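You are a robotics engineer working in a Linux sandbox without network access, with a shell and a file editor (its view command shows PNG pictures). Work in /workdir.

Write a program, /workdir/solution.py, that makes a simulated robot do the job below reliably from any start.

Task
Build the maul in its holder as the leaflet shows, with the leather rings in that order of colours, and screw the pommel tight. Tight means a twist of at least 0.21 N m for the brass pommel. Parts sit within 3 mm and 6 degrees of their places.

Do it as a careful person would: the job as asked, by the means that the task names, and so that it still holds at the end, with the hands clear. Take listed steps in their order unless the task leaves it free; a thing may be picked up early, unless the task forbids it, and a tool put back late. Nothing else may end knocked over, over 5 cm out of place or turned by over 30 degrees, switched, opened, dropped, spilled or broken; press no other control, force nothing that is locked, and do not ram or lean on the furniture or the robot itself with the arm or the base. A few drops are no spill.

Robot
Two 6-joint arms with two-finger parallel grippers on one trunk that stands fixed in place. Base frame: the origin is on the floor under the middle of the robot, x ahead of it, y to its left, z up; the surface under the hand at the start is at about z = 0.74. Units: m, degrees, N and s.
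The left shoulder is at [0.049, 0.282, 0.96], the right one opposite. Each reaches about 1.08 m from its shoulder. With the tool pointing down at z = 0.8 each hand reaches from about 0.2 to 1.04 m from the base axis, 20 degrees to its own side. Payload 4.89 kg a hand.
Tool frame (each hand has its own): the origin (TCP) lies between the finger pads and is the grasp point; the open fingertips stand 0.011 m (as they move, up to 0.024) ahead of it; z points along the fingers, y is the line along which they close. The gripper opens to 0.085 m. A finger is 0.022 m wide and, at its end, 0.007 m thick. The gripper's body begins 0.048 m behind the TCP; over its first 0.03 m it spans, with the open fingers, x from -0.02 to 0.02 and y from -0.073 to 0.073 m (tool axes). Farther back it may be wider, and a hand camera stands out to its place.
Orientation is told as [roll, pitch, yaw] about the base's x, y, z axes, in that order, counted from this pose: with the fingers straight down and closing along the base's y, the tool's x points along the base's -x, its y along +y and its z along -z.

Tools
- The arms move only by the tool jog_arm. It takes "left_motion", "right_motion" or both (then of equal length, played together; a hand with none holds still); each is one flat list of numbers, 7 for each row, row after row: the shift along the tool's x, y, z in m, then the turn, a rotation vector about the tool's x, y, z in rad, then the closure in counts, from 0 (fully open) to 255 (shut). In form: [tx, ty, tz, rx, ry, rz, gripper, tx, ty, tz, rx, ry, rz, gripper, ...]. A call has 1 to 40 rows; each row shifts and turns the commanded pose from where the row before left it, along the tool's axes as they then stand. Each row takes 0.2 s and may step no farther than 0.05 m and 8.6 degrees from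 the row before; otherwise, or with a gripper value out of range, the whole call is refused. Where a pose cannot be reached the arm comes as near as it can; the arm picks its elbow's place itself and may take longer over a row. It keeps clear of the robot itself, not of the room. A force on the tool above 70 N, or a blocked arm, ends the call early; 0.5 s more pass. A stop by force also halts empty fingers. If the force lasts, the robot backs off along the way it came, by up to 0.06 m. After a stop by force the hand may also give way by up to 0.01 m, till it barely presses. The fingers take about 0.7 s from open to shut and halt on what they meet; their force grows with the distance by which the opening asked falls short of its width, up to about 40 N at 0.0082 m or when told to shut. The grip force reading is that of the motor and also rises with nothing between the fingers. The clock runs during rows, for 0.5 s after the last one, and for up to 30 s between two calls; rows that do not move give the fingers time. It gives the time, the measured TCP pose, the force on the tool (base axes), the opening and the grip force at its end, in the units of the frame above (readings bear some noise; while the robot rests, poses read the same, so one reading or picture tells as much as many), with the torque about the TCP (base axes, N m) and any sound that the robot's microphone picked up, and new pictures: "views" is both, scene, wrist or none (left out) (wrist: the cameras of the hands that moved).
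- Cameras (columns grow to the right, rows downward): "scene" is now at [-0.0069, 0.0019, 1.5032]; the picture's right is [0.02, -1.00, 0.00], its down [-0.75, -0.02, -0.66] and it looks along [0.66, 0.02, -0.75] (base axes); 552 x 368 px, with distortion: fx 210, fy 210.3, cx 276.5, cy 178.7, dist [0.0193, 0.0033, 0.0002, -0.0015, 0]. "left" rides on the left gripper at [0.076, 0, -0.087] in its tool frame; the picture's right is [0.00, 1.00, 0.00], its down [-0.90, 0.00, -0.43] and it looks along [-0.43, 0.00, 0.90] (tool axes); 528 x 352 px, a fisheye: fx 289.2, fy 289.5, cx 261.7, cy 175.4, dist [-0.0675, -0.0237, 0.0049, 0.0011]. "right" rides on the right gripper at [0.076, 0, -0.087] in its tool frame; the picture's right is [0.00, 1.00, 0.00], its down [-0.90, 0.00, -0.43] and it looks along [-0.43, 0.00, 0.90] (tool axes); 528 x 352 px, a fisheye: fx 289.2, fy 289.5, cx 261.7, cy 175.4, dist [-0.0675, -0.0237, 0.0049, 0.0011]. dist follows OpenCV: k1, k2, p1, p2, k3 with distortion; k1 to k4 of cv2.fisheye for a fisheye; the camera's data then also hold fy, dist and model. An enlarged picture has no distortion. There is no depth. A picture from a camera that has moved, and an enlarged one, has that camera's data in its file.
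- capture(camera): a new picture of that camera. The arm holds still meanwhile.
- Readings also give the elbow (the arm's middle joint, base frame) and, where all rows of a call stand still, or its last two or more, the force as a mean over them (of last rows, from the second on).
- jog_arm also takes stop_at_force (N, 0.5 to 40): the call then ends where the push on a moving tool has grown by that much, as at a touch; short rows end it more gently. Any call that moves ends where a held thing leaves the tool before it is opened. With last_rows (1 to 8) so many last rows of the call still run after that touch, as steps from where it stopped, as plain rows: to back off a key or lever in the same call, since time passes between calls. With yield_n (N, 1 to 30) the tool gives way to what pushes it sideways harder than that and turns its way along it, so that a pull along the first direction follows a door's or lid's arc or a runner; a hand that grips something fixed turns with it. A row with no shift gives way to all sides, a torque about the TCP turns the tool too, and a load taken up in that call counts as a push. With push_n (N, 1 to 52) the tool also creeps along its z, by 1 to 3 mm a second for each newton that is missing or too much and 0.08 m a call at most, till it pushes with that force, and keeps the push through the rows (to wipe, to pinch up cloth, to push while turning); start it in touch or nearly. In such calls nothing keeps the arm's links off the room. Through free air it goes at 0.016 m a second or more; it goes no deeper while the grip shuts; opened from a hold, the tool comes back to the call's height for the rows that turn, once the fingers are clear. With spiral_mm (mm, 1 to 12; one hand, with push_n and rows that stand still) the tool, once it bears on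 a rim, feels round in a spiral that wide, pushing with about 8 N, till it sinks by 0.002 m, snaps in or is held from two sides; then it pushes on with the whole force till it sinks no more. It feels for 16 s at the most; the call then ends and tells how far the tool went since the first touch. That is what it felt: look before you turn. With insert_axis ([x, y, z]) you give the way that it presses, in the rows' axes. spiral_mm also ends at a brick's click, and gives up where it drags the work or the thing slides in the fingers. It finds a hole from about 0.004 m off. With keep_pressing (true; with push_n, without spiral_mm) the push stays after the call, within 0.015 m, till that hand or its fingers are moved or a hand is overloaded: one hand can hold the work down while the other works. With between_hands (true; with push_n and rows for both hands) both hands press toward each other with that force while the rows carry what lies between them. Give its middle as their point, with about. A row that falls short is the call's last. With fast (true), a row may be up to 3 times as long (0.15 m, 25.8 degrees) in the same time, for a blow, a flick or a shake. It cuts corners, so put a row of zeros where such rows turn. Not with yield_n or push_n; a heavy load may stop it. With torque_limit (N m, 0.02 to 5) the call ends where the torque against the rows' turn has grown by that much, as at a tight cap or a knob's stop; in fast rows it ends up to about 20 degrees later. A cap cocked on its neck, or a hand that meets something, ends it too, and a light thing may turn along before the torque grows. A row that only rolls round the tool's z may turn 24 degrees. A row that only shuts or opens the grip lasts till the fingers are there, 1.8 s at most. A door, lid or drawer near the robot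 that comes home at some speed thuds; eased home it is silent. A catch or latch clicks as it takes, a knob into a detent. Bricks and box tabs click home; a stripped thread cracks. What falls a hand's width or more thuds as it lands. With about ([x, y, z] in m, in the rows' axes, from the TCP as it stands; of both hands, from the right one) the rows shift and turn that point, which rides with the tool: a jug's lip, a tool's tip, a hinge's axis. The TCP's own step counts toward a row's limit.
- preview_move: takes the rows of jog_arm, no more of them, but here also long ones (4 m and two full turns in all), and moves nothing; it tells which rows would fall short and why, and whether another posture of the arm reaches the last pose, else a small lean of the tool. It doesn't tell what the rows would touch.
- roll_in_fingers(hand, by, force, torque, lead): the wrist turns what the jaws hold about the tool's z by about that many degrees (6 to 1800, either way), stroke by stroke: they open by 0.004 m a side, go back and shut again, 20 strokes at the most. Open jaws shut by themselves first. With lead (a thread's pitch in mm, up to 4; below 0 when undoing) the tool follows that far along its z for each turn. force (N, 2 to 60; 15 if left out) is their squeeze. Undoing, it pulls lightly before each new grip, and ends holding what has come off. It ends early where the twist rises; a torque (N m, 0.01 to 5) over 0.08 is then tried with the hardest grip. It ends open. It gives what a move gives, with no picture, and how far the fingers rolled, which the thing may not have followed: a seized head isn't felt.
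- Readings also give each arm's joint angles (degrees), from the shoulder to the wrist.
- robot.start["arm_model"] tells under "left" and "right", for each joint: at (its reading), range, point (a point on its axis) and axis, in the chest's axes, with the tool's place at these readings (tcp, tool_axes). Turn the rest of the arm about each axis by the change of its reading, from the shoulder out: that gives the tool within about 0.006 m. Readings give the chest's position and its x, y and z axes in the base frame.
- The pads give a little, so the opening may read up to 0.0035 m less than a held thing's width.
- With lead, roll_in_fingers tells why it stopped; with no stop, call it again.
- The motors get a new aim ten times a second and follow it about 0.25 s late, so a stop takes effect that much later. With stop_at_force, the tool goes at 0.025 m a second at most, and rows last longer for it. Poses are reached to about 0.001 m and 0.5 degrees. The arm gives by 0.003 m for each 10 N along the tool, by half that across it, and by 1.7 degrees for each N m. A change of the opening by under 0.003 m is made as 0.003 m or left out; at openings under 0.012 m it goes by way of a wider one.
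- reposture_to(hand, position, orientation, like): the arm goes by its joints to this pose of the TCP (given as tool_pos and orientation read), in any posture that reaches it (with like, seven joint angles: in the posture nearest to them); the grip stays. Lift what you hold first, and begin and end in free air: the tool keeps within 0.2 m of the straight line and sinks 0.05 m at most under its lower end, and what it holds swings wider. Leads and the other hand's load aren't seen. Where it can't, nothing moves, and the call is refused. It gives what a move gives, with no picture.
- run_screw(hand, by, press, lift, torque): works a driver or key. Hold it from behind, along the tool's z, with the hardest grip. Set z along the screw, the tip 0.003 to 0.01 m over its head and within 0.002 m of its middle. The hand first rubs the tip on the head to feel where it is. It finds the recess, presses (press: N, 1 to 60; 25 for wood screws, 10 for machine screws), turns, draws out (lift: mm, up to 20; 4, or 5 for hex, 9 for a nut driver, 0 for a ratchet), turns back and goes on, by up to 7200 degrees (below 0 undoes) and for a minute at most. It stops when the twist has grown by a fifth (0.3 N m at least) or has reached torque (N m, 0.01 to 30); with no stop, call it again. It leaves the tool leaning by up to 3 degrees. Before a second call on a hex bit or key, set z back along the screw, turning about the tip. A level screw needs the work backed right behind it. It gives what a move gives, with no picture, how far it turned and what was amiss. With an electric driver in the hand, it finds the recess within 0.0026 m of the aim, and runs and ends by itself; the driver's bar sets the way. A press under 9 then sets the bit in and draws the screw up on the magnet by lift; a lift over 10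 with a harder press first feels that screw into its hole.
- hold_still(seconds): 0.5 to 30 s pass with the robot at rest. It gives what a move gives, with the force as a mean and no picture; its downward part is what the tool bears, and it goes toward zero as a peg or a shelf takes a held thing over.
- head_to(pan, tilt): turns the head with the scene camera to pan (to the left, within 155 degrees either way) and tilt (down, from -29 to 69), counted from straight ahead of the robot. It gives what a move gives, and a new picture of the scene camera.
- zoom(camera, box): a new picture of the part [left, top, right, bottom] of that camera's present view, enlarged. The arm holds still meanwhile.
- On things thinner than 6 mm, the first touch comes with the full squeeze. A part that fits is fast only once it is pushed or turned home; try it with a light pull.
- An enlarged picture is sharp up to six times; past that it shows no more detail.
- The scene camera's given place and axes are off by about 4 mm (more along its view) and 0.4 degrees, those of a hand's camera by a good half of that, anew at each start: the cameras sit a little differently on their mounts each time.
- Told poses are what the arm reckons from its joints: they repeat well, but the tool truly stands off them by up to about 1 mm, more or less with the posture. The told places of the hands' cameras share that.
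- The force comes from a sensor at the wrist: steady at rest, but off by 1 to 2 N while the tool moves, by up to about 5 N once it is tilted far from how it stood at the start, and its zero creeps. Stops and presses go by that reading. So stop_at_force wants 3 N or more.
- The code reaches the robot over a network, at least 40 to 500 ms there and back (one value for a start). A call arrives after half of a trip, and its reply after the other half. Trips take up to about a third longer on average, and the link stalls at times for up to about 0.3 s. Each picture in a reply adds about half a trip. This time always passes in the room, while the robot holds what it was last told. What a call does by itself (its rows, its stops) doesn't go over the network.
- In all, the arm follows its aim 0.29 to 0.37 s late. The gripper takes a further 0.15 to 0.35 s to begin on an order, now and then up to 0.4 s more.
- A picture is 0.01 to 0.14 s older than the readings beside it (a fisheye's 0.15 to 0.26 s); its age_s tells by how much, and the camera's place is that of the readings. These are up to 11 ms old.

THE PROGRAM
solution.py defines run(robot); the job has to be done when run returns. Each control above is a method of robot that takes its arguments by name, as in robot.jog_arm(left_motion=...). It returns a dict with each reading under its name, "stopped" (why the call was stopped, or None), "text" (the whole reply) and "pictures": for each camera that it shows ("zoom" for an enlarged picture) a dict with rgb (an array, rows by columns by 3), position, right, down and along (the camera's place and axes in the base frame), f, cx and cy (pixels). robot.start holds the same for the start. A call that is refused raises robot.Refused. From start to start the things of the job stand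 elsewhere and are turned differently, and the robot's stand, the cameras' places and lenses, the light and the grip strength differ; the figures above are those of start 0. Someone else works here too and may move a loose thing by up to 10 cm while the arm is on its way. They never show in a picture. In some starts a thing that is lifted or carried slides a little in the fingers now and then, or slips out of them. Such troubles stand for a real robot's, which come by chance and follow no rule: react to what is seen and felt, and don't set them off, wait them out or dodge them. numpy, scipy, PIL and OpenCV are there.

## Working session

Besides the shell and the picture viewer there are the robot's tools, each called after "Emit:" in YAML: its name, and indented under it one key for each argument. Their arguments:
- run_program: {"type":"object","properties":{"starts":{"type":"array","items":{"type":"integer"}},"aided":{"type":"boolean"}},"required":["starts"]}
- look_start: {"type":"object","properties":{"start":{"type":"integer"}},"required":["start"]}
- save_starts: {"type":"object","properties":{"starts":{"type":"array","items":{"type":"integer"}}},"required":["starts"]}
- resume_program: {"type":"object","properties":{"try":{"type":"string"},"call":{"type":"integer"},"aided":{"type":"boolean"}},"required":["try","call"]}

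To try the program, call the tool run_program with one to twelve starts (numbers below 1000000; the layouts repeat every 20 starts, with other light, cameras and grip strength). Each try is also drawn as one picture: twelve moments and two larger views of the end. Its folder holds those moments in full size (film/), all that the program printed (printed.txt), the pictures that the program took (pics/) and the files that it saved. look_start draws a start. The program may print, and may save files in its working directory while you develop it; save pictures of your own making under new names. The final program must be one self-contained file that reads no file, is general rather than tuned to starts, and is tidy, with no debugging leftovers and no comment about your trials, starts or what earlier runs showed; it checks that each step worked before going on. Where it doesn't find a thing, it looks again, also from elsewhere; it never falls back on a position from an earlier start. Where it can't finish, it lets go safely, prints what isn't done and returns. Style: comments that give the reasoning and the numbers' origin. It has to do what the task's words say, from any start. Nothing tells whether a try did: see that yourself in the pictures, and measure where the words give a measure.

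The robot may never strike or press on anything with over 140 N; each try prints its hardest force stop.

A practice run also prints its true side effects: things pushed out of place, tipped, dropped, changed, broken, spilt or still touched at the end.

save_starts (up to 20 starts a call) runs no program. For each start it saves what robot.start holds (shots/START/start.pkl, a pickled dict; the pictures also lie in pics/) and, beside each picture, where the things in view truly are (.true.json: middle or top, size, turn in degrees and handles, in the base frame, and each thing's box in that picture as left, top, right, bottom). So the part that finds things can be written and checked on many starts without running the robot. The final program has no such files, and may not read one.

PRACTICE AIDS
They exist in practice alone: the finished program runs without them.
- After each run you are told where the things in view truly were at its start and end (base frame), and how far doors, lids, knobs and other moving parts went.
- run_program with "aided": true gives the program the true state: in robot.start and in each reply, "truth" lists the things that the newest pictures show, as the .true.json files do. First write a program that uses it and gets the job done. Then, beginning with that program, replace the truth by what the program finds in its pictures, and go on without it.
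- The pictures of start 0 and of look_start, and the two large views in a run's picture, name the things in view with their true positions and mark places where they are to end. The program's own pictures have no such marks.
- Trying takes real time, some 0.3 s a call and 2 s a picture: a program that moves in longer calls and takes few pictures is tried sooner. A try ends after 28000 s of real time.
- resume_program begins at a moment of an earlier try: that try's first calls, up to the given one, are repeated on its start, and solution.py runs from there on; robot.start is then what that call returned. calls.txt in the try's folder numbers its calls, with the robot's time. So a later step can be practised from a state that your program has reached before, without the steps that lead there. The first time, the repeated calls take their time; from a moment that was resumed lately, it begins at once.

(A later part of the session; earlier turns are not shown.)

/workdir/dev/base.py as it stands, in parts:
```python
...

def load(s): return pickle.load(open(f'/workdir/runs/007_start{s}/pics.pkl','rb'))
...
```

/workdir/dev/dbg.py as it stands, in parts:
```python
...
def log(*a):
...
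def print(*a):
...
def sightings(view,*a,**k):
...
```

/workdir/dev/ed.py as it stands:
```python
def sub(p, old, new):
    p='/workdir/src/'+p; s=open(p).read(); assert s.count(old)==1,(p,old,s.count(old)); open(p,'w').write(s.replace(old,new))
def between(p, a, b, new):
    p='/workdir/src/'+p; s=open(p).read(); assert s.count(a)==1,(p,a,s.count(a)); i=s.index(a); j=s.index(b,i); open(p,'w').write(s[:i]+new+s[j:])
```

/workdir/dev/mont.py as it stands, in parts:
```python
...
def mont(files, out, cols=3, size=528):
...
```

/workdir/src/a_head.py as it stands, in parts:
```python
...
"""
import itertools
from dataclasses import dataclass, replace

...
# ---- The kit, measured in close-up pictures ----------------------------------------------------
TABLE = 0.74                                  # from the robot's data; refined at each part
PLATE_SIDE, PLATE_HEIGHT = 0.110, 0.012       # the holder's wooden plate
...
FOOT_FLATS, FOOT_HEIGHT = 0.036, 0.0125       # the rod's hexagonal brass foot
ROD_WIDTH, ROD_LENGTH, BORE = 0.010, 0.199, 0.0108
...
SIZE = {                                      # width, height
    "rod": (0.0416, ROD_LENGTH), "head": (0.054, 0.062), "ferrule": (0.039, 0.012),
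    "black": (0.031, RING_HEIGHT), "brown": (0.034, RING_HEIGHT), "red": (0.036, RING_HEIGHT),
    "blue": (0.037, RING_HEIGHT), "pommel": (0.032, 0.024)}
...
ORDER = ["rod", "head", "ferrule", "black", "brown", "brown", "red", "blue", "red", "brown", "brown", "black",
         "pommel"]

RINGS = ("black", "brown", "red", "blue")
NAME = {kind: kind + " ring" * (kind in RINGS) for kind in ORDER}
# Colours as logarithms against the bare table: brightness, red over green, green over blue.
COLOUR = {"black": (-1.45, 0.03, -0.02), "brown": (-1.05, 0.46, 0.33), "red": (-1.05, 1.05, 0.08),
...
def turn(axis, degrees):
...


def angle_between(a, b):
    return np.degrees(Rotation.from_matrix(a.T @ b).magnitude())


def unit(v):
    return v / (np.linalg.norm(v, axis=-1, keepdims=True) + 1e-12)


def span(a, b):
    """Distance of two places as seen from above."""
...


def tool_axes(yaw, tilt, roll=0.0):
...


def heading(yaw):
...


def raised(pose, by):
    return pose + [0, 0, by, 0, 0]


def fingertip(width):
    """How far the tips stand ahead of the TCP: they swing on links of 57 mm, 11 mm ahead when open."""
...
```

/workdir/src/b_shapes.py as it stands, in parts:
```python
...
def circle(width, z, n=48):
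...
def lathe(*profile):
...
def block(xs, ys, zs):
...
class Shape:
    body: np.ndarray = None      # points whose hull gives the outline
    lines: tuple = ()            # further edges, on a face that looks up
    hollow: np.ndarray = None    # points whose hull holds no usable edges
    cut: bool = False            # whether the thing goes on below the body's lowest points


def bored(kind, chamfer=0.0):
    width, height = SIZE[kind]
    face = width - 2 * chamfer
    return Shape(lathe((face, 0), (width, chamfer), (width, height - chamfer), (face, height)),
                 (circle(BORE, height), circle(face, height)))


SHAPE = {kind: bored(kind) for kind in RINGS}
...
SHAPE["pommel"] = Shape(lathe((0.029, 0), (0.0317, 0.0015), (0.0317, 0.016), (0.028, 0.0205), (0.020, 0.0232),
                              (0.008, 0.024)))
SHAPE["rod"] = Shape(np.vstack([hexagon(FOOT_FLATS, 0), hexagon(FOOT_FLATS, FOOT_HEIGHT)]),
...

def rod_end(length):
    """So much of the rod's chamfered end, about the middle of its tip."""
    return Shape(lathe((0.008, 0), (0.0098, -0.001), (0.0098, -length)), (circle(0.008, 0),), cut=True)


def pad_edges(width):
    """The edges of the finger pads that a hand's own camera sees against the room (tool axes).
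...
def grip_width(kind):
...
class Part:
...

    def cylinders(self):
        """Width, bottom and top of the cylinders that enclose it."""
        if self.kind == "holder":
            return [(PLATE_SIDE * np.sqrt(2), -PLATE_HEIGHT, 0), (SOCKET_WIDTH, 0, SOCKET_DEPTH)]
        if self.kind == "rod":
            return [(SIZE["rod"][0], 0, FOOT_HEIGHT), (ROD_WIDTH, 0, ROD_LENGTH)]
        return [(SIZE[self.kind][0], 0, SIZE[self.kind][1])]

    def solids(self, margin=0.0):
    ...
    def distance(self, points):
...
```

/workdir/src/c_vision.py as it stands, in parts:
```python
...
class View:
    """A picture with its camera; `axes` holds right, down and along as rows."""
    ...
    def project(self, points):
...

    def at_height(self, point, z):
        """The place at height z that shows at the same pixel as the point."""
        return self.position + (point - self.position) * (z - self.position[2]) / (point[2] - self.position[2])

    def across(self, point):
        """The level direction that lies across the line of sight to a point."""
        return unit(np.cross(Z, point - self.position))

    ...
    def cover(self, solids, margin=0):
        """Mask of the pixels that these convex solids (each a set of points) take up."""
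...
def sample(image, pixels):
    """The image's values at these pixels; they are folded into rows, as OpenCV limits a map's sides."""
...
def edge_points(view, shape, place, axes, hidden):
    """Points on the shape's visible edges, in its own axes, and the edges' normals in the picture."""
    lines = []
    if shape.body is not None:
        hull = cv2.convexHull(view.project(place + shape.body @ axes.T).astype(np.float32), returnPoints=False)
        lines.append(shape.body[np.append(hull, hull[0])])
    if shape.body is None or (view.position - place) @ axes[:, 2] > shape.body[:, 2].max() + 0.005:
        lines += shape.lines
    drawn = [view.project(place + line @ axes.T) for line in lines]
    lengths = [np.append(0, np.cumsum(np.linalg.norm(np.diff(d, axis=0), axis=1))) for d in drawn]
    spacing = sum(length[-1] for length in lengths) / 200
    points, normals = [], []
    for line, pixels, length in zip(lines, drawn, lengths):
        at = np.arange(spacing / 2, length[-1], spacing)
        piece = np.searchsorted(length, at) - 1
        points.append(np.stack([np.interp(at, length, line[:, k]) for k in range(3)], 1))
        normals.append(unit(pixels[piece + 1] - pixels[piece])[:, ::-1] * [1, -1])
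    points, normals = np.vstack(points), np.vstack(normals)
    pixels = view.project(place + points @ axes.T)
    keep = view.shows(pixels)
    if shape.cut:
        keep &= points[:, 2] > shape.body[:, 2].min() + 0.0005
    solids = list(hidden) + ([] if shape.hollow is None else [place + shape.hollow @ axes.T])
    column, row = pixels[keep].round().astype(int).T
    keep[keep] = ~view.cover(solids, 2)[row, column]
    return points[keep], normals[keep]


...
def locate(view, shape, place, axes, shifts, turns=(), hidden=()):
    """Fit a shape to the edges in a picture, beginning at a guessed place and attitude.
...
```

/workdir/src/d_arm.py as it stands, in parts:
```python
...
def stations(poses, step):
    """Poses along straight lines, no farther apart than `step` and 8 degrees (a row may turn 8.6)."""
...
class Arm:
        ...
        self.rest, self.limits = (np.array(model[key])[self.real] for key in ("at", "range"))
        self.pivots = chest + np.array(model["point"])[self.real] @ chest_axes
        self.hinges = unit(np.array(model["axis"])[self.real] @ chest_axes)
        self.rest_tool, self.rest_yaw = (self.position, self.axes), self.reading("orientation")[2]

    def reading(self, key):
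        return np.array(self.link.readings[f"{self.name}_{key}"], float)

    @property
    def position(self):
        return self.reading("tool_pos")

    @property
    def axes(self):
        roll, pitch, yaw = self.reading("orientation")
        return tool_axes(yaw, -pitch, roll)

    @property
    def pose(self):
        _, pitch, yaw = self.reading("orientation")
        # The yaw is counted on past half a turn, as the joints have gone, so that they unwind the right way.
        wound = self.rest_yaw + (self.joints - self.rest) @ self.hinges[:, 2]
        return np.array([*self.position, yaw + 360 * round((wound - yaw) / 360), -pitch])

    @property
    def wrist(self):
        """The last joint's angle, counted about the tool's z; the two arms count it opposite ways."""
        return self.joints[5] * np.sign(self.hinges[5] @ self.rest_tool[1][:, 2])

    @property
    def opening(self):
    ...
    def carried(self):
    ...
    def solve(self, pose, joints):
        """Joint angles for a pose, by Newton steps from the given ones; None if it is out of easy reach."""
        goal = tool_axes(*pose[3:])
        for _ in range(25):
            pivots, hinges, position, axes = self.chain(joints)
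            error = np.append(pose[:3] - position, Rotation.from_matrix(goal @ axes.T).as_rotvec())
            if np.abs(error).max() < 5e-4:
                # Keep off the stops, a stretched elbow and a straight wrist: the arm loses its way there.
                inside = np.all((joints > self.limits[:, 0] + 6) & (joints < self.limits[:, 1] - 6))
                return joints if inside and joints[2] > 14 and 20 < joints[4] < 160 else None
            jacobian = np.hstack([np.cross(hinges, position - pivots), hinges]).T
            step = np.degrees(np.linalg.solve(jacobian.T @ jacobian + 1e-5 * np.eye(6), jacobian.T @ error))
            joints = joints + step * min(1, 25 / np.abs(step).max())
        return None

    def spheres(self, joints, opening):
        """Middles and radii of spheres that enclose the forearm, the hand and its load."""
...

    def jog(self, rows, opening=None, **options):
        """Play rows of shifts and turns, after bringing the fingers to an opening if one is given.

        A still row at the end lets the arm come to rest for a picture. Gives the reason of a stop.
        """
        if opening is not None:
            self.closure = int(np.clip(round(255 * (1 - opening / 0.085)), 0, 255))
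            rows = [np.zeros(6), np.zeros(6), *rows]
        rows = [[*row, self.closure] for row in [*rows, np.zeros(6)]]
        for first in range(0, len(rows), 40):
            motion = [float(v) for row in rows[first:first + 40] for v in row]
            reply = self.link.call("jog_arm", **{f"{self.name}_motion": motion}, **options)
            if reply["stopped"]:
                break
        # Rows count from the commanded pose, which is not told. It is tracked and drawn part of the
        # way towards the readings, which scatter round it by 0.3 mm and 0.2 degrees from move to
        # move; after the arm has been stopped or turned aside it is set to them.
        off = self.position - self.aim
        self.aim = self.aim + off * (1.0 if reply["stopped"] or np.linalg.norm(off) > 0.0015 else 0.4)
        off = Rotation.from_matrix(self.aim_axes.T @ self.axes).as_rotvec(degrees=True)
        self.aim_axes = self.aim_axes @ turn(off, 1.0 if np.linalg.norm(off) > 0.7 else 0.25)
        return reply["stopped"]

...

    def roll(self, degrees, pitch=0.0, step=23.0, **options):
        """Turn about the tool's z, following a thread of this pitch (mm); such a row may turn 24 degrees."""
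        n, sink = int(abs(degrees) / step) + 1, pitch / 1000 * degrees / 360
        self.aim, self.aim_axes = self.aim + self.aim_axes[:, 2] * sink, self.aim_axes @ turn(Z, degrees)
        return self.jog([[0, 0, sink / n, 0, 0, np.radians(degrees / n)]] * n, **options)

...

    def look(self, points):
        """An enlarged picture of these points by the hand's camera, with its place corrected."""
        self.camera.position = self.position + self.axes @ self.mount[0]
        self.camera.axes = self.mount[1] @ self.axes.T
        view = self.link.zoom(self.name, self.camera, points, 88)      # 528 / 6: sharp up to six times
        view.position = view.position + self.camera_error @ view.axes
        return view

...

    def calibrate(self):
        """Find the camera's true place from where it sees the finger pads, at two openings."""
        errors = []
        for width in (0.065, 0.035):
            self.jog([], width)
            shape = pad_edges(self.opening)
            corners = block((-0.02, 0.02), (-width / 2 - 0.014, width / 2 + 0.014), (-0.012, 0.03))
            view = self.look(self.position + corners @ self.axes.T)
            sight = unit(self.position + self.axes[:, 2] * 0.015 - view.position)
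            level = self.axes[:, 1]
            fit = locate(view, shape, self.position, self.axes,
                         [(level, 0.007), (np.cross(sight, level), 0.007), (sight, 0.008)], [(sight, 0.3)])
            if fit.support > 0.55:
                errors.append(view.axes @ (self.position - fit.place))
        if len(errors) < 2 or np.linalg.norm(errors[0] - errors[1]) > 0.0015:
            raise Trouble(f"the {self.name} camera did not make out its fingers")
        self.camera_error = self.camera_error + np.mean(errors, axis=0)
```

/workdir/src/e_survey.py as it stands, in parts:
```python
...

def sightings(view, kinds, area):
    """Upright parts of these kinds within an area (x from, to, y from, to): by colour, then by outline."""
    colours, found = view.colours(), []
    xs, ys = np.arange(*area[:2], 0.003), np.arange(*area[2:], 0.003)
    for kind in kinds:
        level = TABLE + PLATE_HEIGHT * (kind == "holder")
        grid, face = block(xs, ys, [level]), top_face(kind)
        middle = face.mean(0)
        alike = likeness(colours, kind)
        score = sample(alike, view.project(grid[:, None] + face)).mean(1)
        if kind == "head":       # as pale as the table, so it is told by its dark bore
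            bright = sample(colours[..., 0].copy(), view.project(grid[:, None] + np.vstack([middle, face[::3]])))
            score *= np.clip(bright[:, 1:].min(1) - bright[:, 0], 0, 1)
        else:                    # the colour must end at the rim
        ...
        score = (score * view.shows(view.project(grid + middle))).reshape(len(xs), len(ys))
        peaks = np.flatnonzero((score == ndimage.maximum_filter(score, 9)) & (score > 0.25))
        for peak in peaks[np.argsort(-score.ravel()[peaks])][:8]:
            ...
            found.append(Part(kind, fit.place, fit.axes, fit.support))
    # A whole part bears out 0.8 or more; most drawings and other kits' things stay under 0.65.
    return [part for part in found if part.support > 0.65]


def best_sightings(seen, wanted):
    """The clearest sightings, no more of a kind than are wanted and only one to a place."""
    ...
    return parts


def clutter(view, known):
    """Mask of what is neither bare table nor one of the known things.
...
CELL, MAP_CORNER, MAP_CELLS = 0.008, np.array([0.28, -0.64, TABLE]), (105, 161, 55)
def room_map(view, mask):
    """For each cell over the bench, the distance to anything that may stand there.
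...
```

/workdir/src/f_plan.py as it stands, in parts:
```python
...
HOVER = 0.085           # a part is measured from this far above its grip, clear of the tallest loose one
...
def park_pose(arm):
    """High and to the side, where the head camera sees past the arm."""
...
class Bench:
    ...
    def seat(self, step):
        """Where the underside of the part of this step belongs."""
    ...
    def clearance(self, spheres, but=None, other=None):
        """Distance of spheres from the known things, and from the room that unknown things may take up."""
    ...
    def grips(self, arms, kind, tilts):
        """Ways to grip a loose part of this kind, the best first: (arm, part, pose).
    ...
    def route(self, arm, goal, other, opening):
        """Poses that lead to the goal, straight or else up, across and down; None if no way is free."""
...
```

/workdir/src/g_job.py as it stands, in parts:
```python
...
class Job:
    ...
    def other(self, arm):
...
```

View /workdir/pics/v.png

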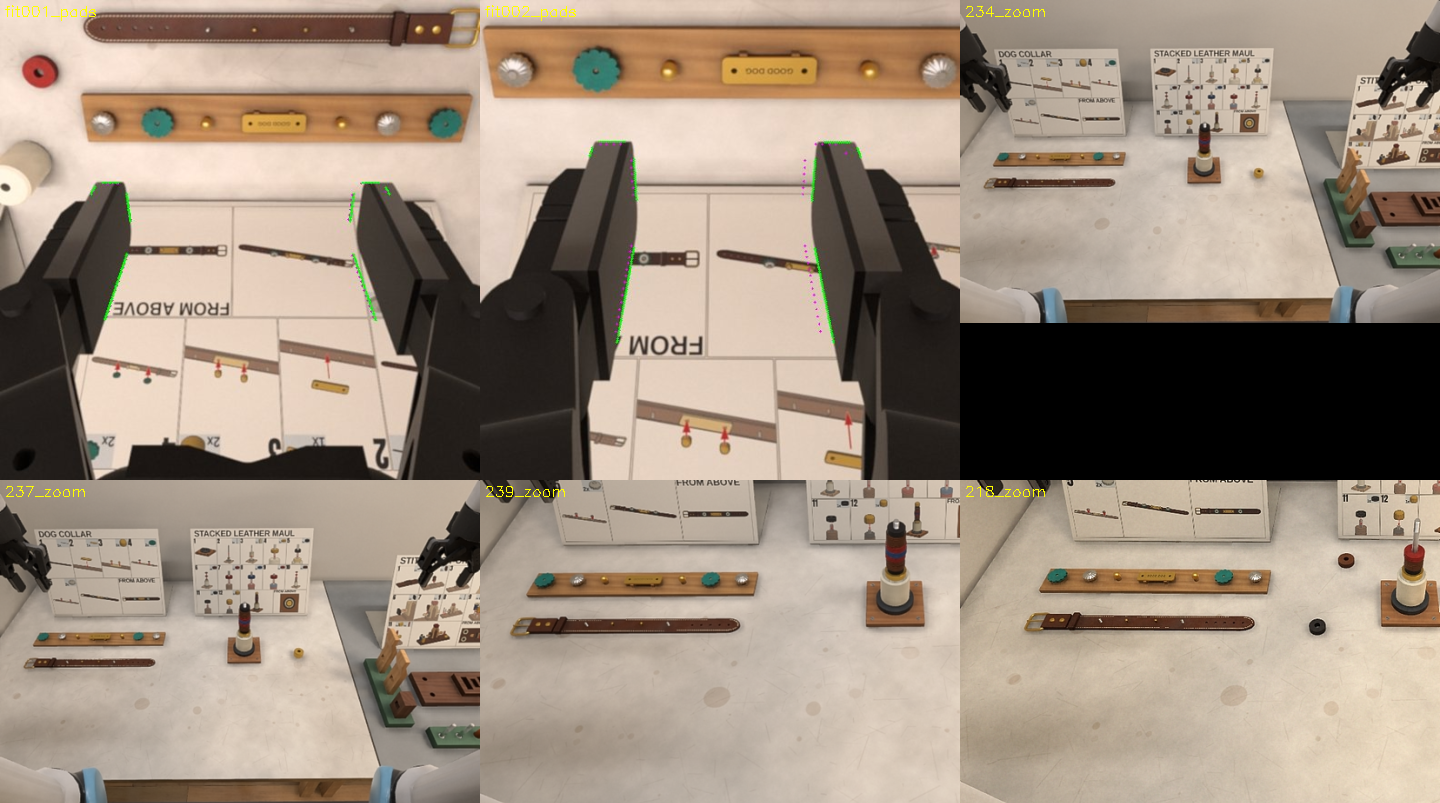

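```bash
cd /workdir && cat > dev/slides.py <<'EOF'
import sys,glob,re,numpy as np
for f in sorted(sum([glob.glob(f'/workdir/runs/{p}*/log.txt') for p in sys.argv[1:]],[])):
    stage=''; out=[]
    for l in open(f):
        if l.startswith('--'): stage=l.split()[1]; first=True
        m=re.match(r'\s+fit(\d+) (\w+) sup (\S+) at \[(.*?)\] d \[(.*?)\] rot \[(.*?)\]',l)
        if m and stage in('thread','set_rod') and m[2]!='other' and first:
            first=False; d=np.array(m[5].split(),float); r=np.array(m[6].split(),float)
            if abs(d[2])>1.8 or np.hypot(*r[:2])>1.5 or float(m[3])<0.7: out.append(f'{m[1]}{m[2]} s{m[3]} d{d.round(1)} r{r.round(1)}')
        if 'left the tool' in l and l[0]=='#' or 'heard' in l: out.append(l.split()[0]+' '+l[-70:].strip())
    print(f.split('/')[-2],out)
EOF
python3 dev/slides.py 014 015 016; cat > dev/s4.py <<'EOF'
exec(open('/workdir/dev/base.py').read())
import json
def pic(run,n):
    f=glob.glob(f'/workdir/runs/{run}/pics/{n:03d}_*.json')[0]; d=json.load(open(f)); d['rgb']=cv2.imread(f[:-4]+'png')[...,::-1]; return d
if __name__=='__main__':
    print({k:v for k,v in pic('016_start4',238).items() if k!='rgb'})
    w=View(pic('016_start4',237)); v=View(pic('016_start4',238))
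    seen=sightings(v,{'pommel'},(0.27,0.96,-0.48,0.02)); print([(p.place,p.support) for p in seen])
    m=clutter(w,seen); im=w.rgb[...,::-1].copy(); im[m>0,2]=255
    u=v.project(seen[1].place).astype(int)
    mont([im,v.rgb[u[1]-50:u[1]+30,u[0]-40:u[0]+40,::-1].copy()],'pics/v.png',2,600)
EOF
python3 dev/s4.py
```

```text
014_start0 ['056red s0.95 d[0.2 1.5 1.8] r[ 0.1  0.1 -0. ]', '074black s0.97 d[-0.6  2.   1.9] r[ 0.  0. -0.]']
015_start1 ['059red s0.92 d[0.3 3.3 2.6] r[-0.1 -0.1  0. ]', '071brown s0.93 d[0.9 2.4 1.8] r[0. 0. 0.]', '077black s0.95 d[-0.1  2.8  3. ] r[-0.1 -0.1  0. ]']
015_start3 ['#32 .0 22.2  stopped in row 7 (right hand): the held thing left the tool', '012rod s0.30 d[  0.6  -0.1 -14. ] r[ 0.  -0.  -0.3]', '066red s0.93 d[-0.   2.3  3.5] r[-0.1 -0.1  0. ]']
016_start10 ['013head s0.68 d[0.5 1.6 0.3] r[-0.1 -0.1 -0. ]']
016_start2 ['066brown s0.94 d[-0.3  2.6  2.6] r[0.3 0.3 0. ]', '078black s0.98 d[0.7 3.9 2.6] r[-0.1 -0.1  0. ]']
016_start4 ['041brown s0.94 d[-1.3  2.3  1.9] r[ 0.  0. -0.]', '047red s0.91 d[-1.9  2.4  1.9] r[-0. -0. -0.]', '075brown s0.53 d[-0.2  2.3  2.5] r[-2.5 -2.5 -0. ]', '089black s0.95 d[-0.4  1.8  3. ] r[-0. -0.  0.]', "#186 ed in row 7 (left hand): the held thing left the tool ['heard: thud']"]
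016_start5 []
016_start6 ['057red s0.91 d[-1.6  3.4  2.2] r[ 0.1  0.1 -0. ]', '063brown s0.89 d[-1.1  3.6  3. ] r[-0.1 -0.1 -0. ]', '076black s0.94 d[-1.8  2.6  2.4] r[-0.2 -0.2  0. ]']
016_start7 []
016_start8 []
016_start9 ['055red s0.90 d[-1.4  1.8  1.9] r[0. 0. 0.]', '062brown s0.89 d[-0.7  1.9  2.1] r[0. 0. 0.]']
{'position': [-0.0083, -0.0001, 1.501], 'right': [-0.0018, -1.0, 0.0], 'down': [-0.7675, 0.0014, -0.6411], 'along': [0.6411, -0.0012, -0.7675], 'f': 599.7, 'cx': 80.1, 'cy': 156.5, 'age_s': 0.024}
[(array([ 0.89, -0.19,  0.74]), 1.0), (array([ 0.64, -0.2 ,  0.74]), 0.82), (array([ 0.63, -0.2 ,  0.74]), 0.795)]
```

View /workdir/pics/v.png

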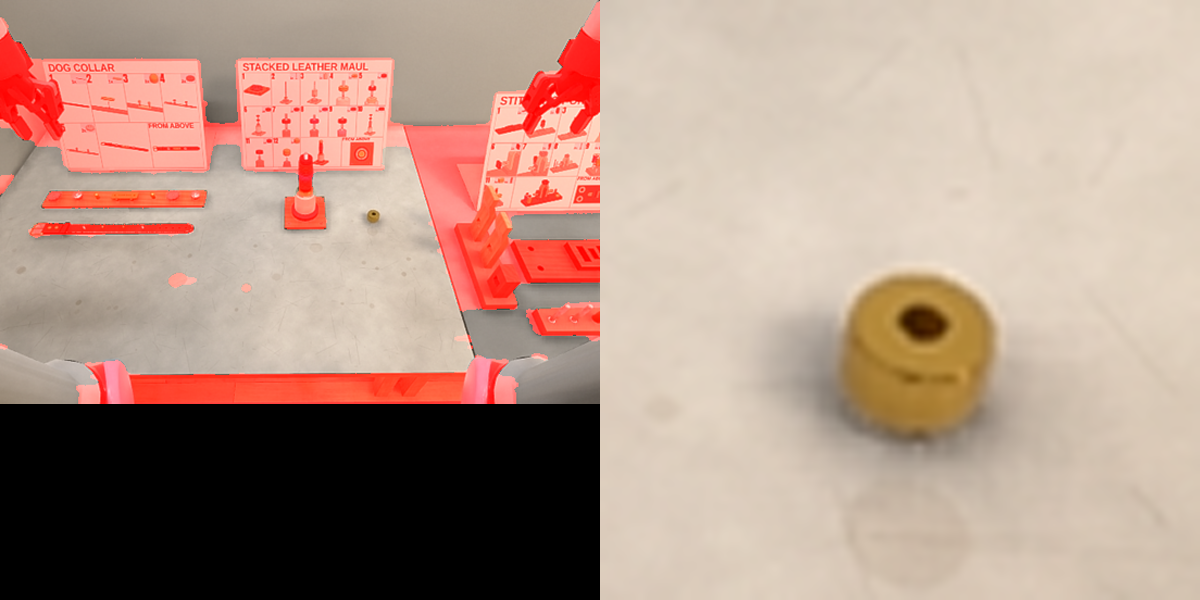

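```bash
cd /workdir && cat > dev/p3.py <<'EOF'
exec(open('/workdir/dev/s4.py').read().split("if __name__")[0])
class R: start=pickle.load(open('/workdir/shots/4/start.pkl','rb'))
def setarm(a,pose):
    j=a.solve(pose,a.joints); assert j is not None,pose
    r=a.link.readings; r[a.name+'_tool_pos']=pose[:3]; r[a.name+'_orientation']=[0,-pose[4],pose[3]]; r[a.name+'_joint angles']=np.insert(j,2,0)
J=Job(R); b=J.bench
w=View(pic('016_start4',237)); v=View(pic('016_start4',238))
seen=sightings(v,{'pommel'},(0.27,0.96,-0.48,0.02)); dr=np.array([.630,-.202,.74])-seen[1].place
w.position+=dr
for p in seen: p.place=p.place+dr
b.holder=Part('holder',np.array([.65,-.02,.752]),np.eye(3))
for k in ORDER[:-1]: b.built.append(Part(k,b.seat(J.step),np.eye(3)))
fixed=[b.holder,*b.built]
m=clutter(w,seen+fixed); print([sample(m,w.project(p.place)) for p in seen])
b.loose=[seen[1]]; m2=clutter(w,b.loose+fixed); b.room=room_map(w,m2)
for a in J.arms: setarm(a,park_pose(a))
for a,p,pose in b.grips(J.arms,'pommel',[(0.,0.)])[:4]:
    print(a.name,pose,b.route(a,raised(pose,HOVER),None,0.046))
im=w.rgb[...,::-1].copy(); im[m>0,2]=255; cv2.imwrite('pics/v.png',im)
EOF
python3 dev/p3.py
```

```text
[array(1, dtype=uint8), array(0, dtype=uint8), array(0, dtype=uint8)]
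left [  0.63  -0.2    0.77 -45.     0.  ] None
left [  0.63  -0.2    0.77 -60.     0.  ] None
left [  0.63  -0.2    0.77 -30.     0.  ] None
left [  0.63  -0.2    0.77 -75.     0.  ] None
```

```bash
cd /workdir && cat >> dev/p3.py <<'EOF'
a,p,pose=b.grips(J.arms,'pommel',[(0.,0.)])[0]; goal=raised(pose,HOVER); start=a.pose; joints=a.joints
route=[raised(start,0.001),raised(goal,1.121-goal[2]),goal]; o=[]
for q in [start,*stations([start,*route],0.02)]:
    joints=a.solve(q,joints)
    if joints is None: print('IK',q); break
    S=a.spheres(joints,0.046); k,u=b.clearance(S); i=np.argmin(np.min([t.distance(S[0])-S[1] for t in [b.holder,*b.built,*b.loose]],0))
    o.append(f'{k*1000:.0f}/{u*1000:.0f}')
print(' '.join(o), joints)
EOF
python3 dev/p3.py | tail -2
```

```text
IK [  0.63  -0.18   1.12 -43.64   0.  ]
457/294 457/294 440/291 423/287 406/284 388/283 371/283 354/282 337/276 320/272 304/268 288/265 273/264 258/264 243/265 229/258 215/250 203/244 192/240 181/237 173/235 166/236 161/233 158/229 153/227 150/226 149/225 150/218 154/213 159/209 166/206 175/202 186/188 None
```

```bash
cd /workdir && cp -r src dev/src_v1 && python3 - <<'EOF'
exec(open('/workdir/dev/ed.py').read())
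# ---------- head
sub('a_head.py','import itertools\n','import functools\nimport itertools\n')
between('a_head.py','def angle_between','def unit','')
sub('a_head.py','TABLE = 0.74                                  # from the robot\'s data; refined at each part','TABLE = 0.74                                  # from the robot\'s data')
sub('a_head.py','''RINGS = ("black", "brown", "red", "blue")
''','''RINGS = ("black", "brown", "red", "blue")
ONE_WAY_UP = ("rod", "pommel")                # the others are alike at both ends
''')
sub('a_head.py','''def raised(pose, by):''','''def yaw_of(direction):
    return float(np.degrees(np.arctan2(direction[1], direction[0])))


def raised(pose, by):''')
# ---------- shapes
sub('b_shapes.py','# further edges, on a face that looks up','# further edges, on its end faces')
sub('b_shapes.py','''                 (circle(BORE, height), circle(face, height)))''','''                 tuple(circle(across, z) for across in (BORE, face) for z in (0, height)))''')
sub('b_shapes.py','''                              (0.008, 0.024)))''','''                              (0.008, 0.024)), (circle(BORE, 0), circle(0.029, 0)))''')
sub('b_shapes.py','''

def rod_end(length):''','''SHAFT = Shape(lathe((ROD_WIDTH, FOOT_HEIGHT), (ROD_WIDTH, ROD_LENGTH)), cut=True)


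def rod_end(length):''')
sub('b_shapes.py','''    def cylinders(self):''','''    @property
    def upright(self):
        return self.axes[2, 2] > 0.9

    @property
    def middle(self):
        """The middle of its bulk; of the rod, that of the foot."""
        return self.place + self.axes[:, 2] * self.cylinders()[0][2] / 2

    def resting(self, spot, level=TABLE):
        """The part in the same attitude, with its middle over a spot and its lowest point at a level."""
        lowest = np.vstack(self.solids())[:, 2].min()
        return replace(self, place=self.place + [*(spot - self.middle)[:2], level - lowest])

    def cylinders(self):''')
# ---------- vision
between('c_vision.py','    def at_height','    def across','')
sub('c_vision.py','''    if shape.body is None or (view.position - place) @ axes[:, 2] > shape.body[:, 2].max() + 0.005:
        lines += shape.lines
''','''    eye = (view.position - place) @ axes[:, 2]
    for line in shape.lines:       # an end face shows only from beyond that end
        if shape.body is None or (eye - line[0, 2]) * np.sign(line[0, 2] - shape.body[:, 2].mean()) > 0.005:
            lines.append(line)
''')
# ---------- arm
between('d_arm.py','''        # The yaw is counted on past''','''    @property
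    def wrist''','''        return np.array([*self.position, yaw + 360 * round((self.wound(self.joints) - yaw) / 360), -pitch])

    def wound(self, joints):
        """Roughly the hand's yaw, counted on past half a turn, so that the joints unwind the right way."""
        return self.rest_yaw + (joints - self.rest) @ self.hinges[:, 2]

    def is_at(self, pose):
        return np.all(np.abs(self.pose - pose) < [0.005, 0.005, 0.005, 1, 1])

''')
sub('d_arm.py','''        goal = tool_axes(*pose[3:])
        for _ in range(25):''','''        goal, behind = tool_axes(*pose[3:]), pose[3] - self.wound(joints)
        if abs(behind) > 60:
            joints = joints + np.eye(6)[5] * behind * self.hinges[5, 2]
        for _ in range(25):''')
between('d_arm.py','    def roll(self','    def look(self','''    def roll(self, degrees, pitch=0.0, **options):
        """Turn about the tool's z, following a thread of this pitch (mm); such a row may turn 24 degrees."""
        n, sink = int(abs(degrees) / 23) + 1, pitch / 1000 * degrees / 360
        self.aim, self.aim_axes = self.aim + self.aim_axes[:, 2] * sink, self.aim_axes @ turn(Z, degrees)
        return self.jog([[0, 0, sink / n, 0, 0, np.radians(degrees / n)]] * n, **options)

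''')
sub('d_arm.py','''    @property
    def joints(self):''','''    @property
    def twist(self):
        """The torque with which the hand turns about its z."""
        return float(-self.reading("ft_torque") @ self.axes[:, 2])

    @property
    def joints(self):''')
s=open('/workdir/src/d_arm.py').read(); i=s.index('    def calibrate')
open('/workdir/src/d_arm.py','w').write(s[:i]+'''    def calibrate(self):
        """Find the camera's true place from where it sees the finger pads, until two openings agree on it."""
        agreed = False
        for width in (0.03, 0.055, 0.04, 0.065, 0.02, 0.045):      # a narrow one first: it is fitted more surely
            self.jog([], width)
            corners = block((-0.02, 0.02), (-width / 2 - 0.014, width / 2 + 0.014), (-0.012, 0.03))
            view = self.look(self.position + corners @ self.axes.T)
            sight, level = unit(self.position + self.axes[:, 2] * 0.015 - view.position), self.axes[:, 1]
            fit = max((locate(view, pad_edges(self.opening), self.position + sight * depth, self.axes,
                              [(level, 0.008), (np.cross(sight, level), 0.008), (sight, 0.008)], [(sight, 0.3)])
                       for depth in (0, -0.005, 0.005)), key=lambda fit: fit.support)
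            if fit.support > 0.75:
                error = view.axes @ (self.position - fit.place)
                if agreed and np.linalg.norm(error) < 0.0012:
                    self.camera_error = self.camera_error + error / 2
                    return
                self.camera_error, agreed = self.camera_error + error, True
        print(f"The {self.name} camera did not make out its fingers well; its measures may be a little off.")


''')
# ---------- survey
between('e_survey.py','def sightings(view','    colours, found =','''def fitted(view, part, reach, hidden=()):
    """The part as the picture shows it, having shifted and turned on the surface that it rests on."""
    turns = [(Z, 8)] if abs(part.axes[2, 2]) < 0.9 else [(Z, 30)] if part.kind in ("rod", "holder") else []
    fit = locate(view, SHAPE[part.kind], part.place, part.axes, [(X, reach), (Y, reach)], turns, hidden)
    if part.kind == "rod":       # the foot alone is much like the ferrule; the shaft tells them apart
        shaft = locate(view, SHAFT, fit.place, fit.axes, [(X, 0.003), (Y, 0.003)], turns * (not part.upright), hidden)
        fit.axes, fit.support = shaft.axes, (fit.support + shaft.support) / 2
    return Part(part.kind, fit.place, fit.axes, fit.support)


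def ways_to_lie(part):
    """How a part may have come to rest here: on an end or on its side, on the table or on something low."""
    # A lying rod rests on its foot and its tip, and so slopes by 4 degrees.
    side = turn(Y, 94 if part.kind == "rod" else 90)
    attitudes = [np.eye(3)] + [turn(Y, 180)] * (part.kind == "pommel")
    attitudes += [turn(Z, yaw) @ side for yaw in range(0, 360 if part.kind in ONE_WAY_UP else 180, 15)]
    return [replace(part, axes=axes).resting(part.middle, level)
            for axes in attitudes for level in (TABLE, TABLE + PLATE_HEIGHT)]


def peaks(score, least):
    """Flat indices of a map's eight highest peaks above a level; they lie at least five cells apart."""
    found = np.flatnonzero((score == ndimage.maximum_filter(score, 9)) & (score > least))
    return found[np.argsort(-score.ravel()[found])][:8]


def sightings(view, kinds, area):
    """Upright parts of these kinds within an area (x from, to, y from, to): by colour, then by outline."""
''')
between('e_survey.py','        peaks = np.flatnonzero','    # A whole part','''        found += [fitted(view, Part(kind, grid[peak], np.eye(3)), 0.007) for peak in peaks(score, 0.25)]
''')
sub('e_survey.py','''def best_sightings(''','''def novelties(view, before, known, area):
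    """Spots on the table with edges that an earlier picture lacks, the known things aside; the clearest first."""
    def edges(image):
        smooth = cv2.GaussianBlur(image, (0, 0), 0.8)
        return np.linalg.norm(np.dstack([cv2.Sobel(smooth, cv2.CV_32F, *d) / 8 for d in ((1, 0), (0, 1))]), axis=2)

    # The margins allow for grain, and the root for pale parts on the pale table.
    new = np.sqrt(np.maximum(edges(view.image) - 1.3 * ndimage.maximum_filter(edges(before.image), 3) - 0.004, 0))
    new[view.cover([solid for thing in known for solid in thing.solids(0.004)], 2)] = 0
    xs, ys = np.arange(*area[:2], 0.005), np.arange(*area[2:], 0.005)
    grid = block(xs, ys, [TABLE + 0.018])
    score = ndimage.gaussian_filter(sample(new, view.project(grid)).reshape(len(xs), len(ys)), 3)
    return grid[peaks(score, 0.3 * score.max())]


def best_sightings(''')
EOF
cat > src/f_plan.py <<'EOF'
# ---- Planning: which hand takes a part, and how it gets there ---------------------------------------
# Upright, the gripper's body meets the rod's tip 68 mm above the part. From this tilt on the rod
# passes beside the whole hand, so that the part can be led right down.
LEAN = 36.0
QUARTER = 45.0          # a fallen part is gripped at minus this tilt and set down at plus it
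HOVER = 0.085           # a part is measured from this far above its grip, clear of the tallest loose one
LIFT = 0.04             # parts are carried this low where there is room, so that a slip does no harm
SURE = 0.72             # a sighting with more support than this is a part, and not a guess


def spread(kind):
    """The opening with which the fingers come down round a part."""
    return grip_width(kind) + (0.03 if kind == "rod" else 0.014)


def grip_pose(part, yaw, tilt):
    """The pose for gripping a part, with the pads as far down it as they can go without touching the table."""
    axes, tip = tool_axes(yaw, tilt), fingertip(grip_width(part.kind))
    if not part.upright:
        # Tilted, a pad's corner hangs 8 mm lower than its end, so the pads go only just past the middle.
        middle = part.place + part.axes[:, 2] * 0.06 if part.kind == "rod" else part.middle     # where it balances
        past = 0.008 if part.kind in ("rod", "head") or not tilt else 0.003
        return np.array([*(middle + axes[:, 2] * (past - tip)), yaw, tilt])
    low = {"rod": ROD_LENGTH - 0.06, "head": 0.03, "pommel": 0.004}.get(part.kind, 0.002)
    corner = np.array([0.011 * (tilt > 0), 0, tip])
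    # A tilted pad covers most of the part's height where the part's axis passes just ahead of its lowest corner.
    ahead = 0.0 if not tilt else 0.002 if tilt >= LEAN else 0.004
    return np.array([*(part.place + Z * low - heading(yaw) * ahead - axes @ corner), yaw, tilt])


def grip_yaws(part):
    """A standing part can be gripped from any side; a lying one with the hand heading for its top end."""
    if abs(part.axes[2, 2]) > 0.9:
        return np.arange(-120.0, 121.0, 15.0)
    return yaw_of(part.axes[:, 2]) + np.arange(-360, 361, 360 if part.kind in ONE_WAY_UP else 180)


def station_yaw(arm):
    """At the holder each hand comes from its own side, so that the two cameras look at right angles."""
    return -45.0 * arm.side


def park_pose(arm):
    """High and to the side, where the head camera sees past the arm."""
    return np.array([0.52, 0.44 * arm.side, 1.12, 0.0, 0.0])


class Bench:
    """What is known to stand on the bench."""

    def __init__(self):
        self.holder, self.loose, self.built, self.room = None, [], [], None

    def seat(self, step):
        """Where the underside of the part of this step belongs."""
        below = FOOT_HEIGHT * (step > 0) + sum(SIZE[kind][1] for kind in ORDER[1:step])
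        return self.holder.place + Z * below

    def clearance(self, spheres, but=None):
        """Distance of spheres from the known things, and from the room that unknown things may take up."""
        middles, radii = spheres
        known = min(np.min(thing.distance(middles) - radii)
                    for thing in [self.holder, *self.built, *self.loose] if thing is not but)
        unknown = ndimage.map_coordinates(self.room, ((middles - MAP_CORNER) / CELL).T, order=1, cval=1.0)
        return np.array([known, np.min(unknown - radii)])

    def ease(self, arm, pose, opening, but=None):
        """How much room a hand has to come down to a pose, up to what it needs; -inf if it cannot."""
        joints = arm.solve(pose, arm.joints)
        if joints is None or arm.solve(raised(pose, HOVER), joints) is None:
            return -np.inf
        known, unknown = self.clearance(arm.spheres(joints, opening), but)
        # The map of unknown things errs on the safe side, so it weighs less than the known ones.
        return 3 * min(known, 0.012) + min(unknown, 0.015) if unknown > -0.035 else -np.inf

    def grips(self, arms, kind, tilts, tried):
        """Ways to grip a loose part of this kind, the best first: (arm, part, pose).

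        `tilts` gives each tilt with what it is worth, in terms of ease. Grips like those `tried` rank lower.
        """
        ways = []
        for part, arm in itertools.product([part for part in self.loose if part.kind == kind], arms):
            merit = 0.1 * part.upright + min(part.support, SURE) - 0.01 * abs(part.place[1] - 0.3 * arm.side)
            for (tilt, worth), yaw in itertools.product(tilts if part.upright else [(-QUARTER, 0.02), (0.0, 0.0)],
                                                        grip_yaws(part)):
                pose = grip_pose(part, yaw, tilt)
                again = sum(span(pose, old) < 0.02 and np.abs(pose - old)[3:].max() < 20 for old in tried)
                score = self.ease(arm, pose, spread(kind), part) - abs(yaw - station_yaw(arm)) / 30000
                if score > -np.inf:
                    ways.append((score + merit + worth - 0.008 * again, arm, part, pose))
        return [way[1:] for way in sorted(ways, key=lambda way: -way[0])]

    def free_poses(self, arm, tilt):
        """Poses for setting the load down at this tilt, with room to grip it again; the best first."""
        ways = []
        for spot, yaw in itertools.product(block(np.arange(0.36, 0.75, 0.06), np.arange(-0.3, 0.31, 0.06), [0]),
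                                           np.arange(-120.0, 121.0, 30.0)):
            axes = tool_axes(yaw, tilt)
            part = Part(arm.load.kind, np.zeros(3), axes @ arm.load.axes).resting(spot)
            pose = np.array([*(part.place - axes @ arm.load.place), yaw, tilt])
            ease = min(self.ease(arm, at, spread(part.kind) + 0.02) for at in (pose, grip_pose(part, yaw, -QUARTER)))
            ways.append((ease - 0.01 * span(spot, arm.position) - abs(yaw - arm.pose[3]) / 60000, pose))
        return [pose for score, pose in sorted(ways, key=lambda way: -way[0]) if score > 0]

    def route(self, arm, goal, other, opening):
        """Poses that lead to the goal, straight or round the holder at some height; None if no way is free."""
        start, goal = tuple(arm.pose), tuple(goal)

        def clearance(joints):
            spheres = arm.spheres(joints, opening)
            return np.minimum(self.clearance(spheres), [other.distance(spheres) if other else 1.0, 1.0])

        last = arm.solve(np.array(goal), arm.joints)
        if last is None or clearance(last)[0] < -0.005:
            return None
        # Nowhere may the hand come much nearer to things than it has to at its ends.
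        least = np.min([clearance(arm.joints), clearance(last), [0.01, 0.0]], axis=0) - [0.003, 0.01]

        @functools.cache
        def toll(a, b):
            """What a leg costs, as a length, for passing within 25 mm of things."""
            joints, total = arm.joints, 0.0
            for pose in stations(np.array([a, b]), 0.02) if a != b else ():
                joints = arm.solve(pose, joints)
                if joints is None or np.any((free := clearance(joints)) < least):
                    return np.inf
                total += np.maximum(0.025 - free, 0) @ [6, 2]
            return total

        def length(route):
            """With a load, a stretch counts for more the higher it is carried."""
            way = np.array(route)
            steps, height = np.diff(way[:, :3], axis=0), (way[1:, 2] + way[:-1, 2]) / 2 - TABLE
            return np.sum(np.linalg.norm(steps, axis=1) + 10 * bool(arm.load) * height * np.hypot(*steps.T[:2]))

        corners = [start, goal] + [self.holder.place + heading(a) * r for r in (0.12, 0.22) for a in range(0, 360, 45)]
        routes = [(start, goal)] + [
            (start, (*start[:2], low, *start[3:]), (*corner[:2], low, *goal[3:]), (*corner[:2], high, *goal[3:]),
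             (*goal[:2], high, *goal[3:]), goal)
            for corner in corners for low in (start[2], *np.arange(0.84, 1.15, 0.05))
            for high in np.arange(goal[2], 1.16, 0.05)]
        best, lowest = None, np.inf
        for rank, route in enumerate(sorted(routes, key=length)):
            cost = length(route)
            if cost >= lowest or best and rank > 120:
                break
            for a, b in zip(route, route[1:]):
                cost += toll(a, b) if cost < lowest else 0
            if cost < lowest:
                best, lowest = route, cost
        return best and [np.array(b) for a, b in zip(best, best[1:]) if a != b or b is goal]


EOF
python3 - <<'EOF'
exec(open('/workdir/dev/ed.py').read())
sub('d_arm.py','''    def jog(self, rows''','''    def distance(self, spheres):
        """How far spheres keep from this arm, less 10 mm for the error of the two arms' models."""
        middles, radii = self.spheres(self.joints, self.opening)
        return np.min(np.linalg.norm(spheres[0][:, None] - middles, axis=2) - spheres[1][:, None] - radii) - 0.01

    def jog(self, rows''')
EOF
```

```text
(no output)
```

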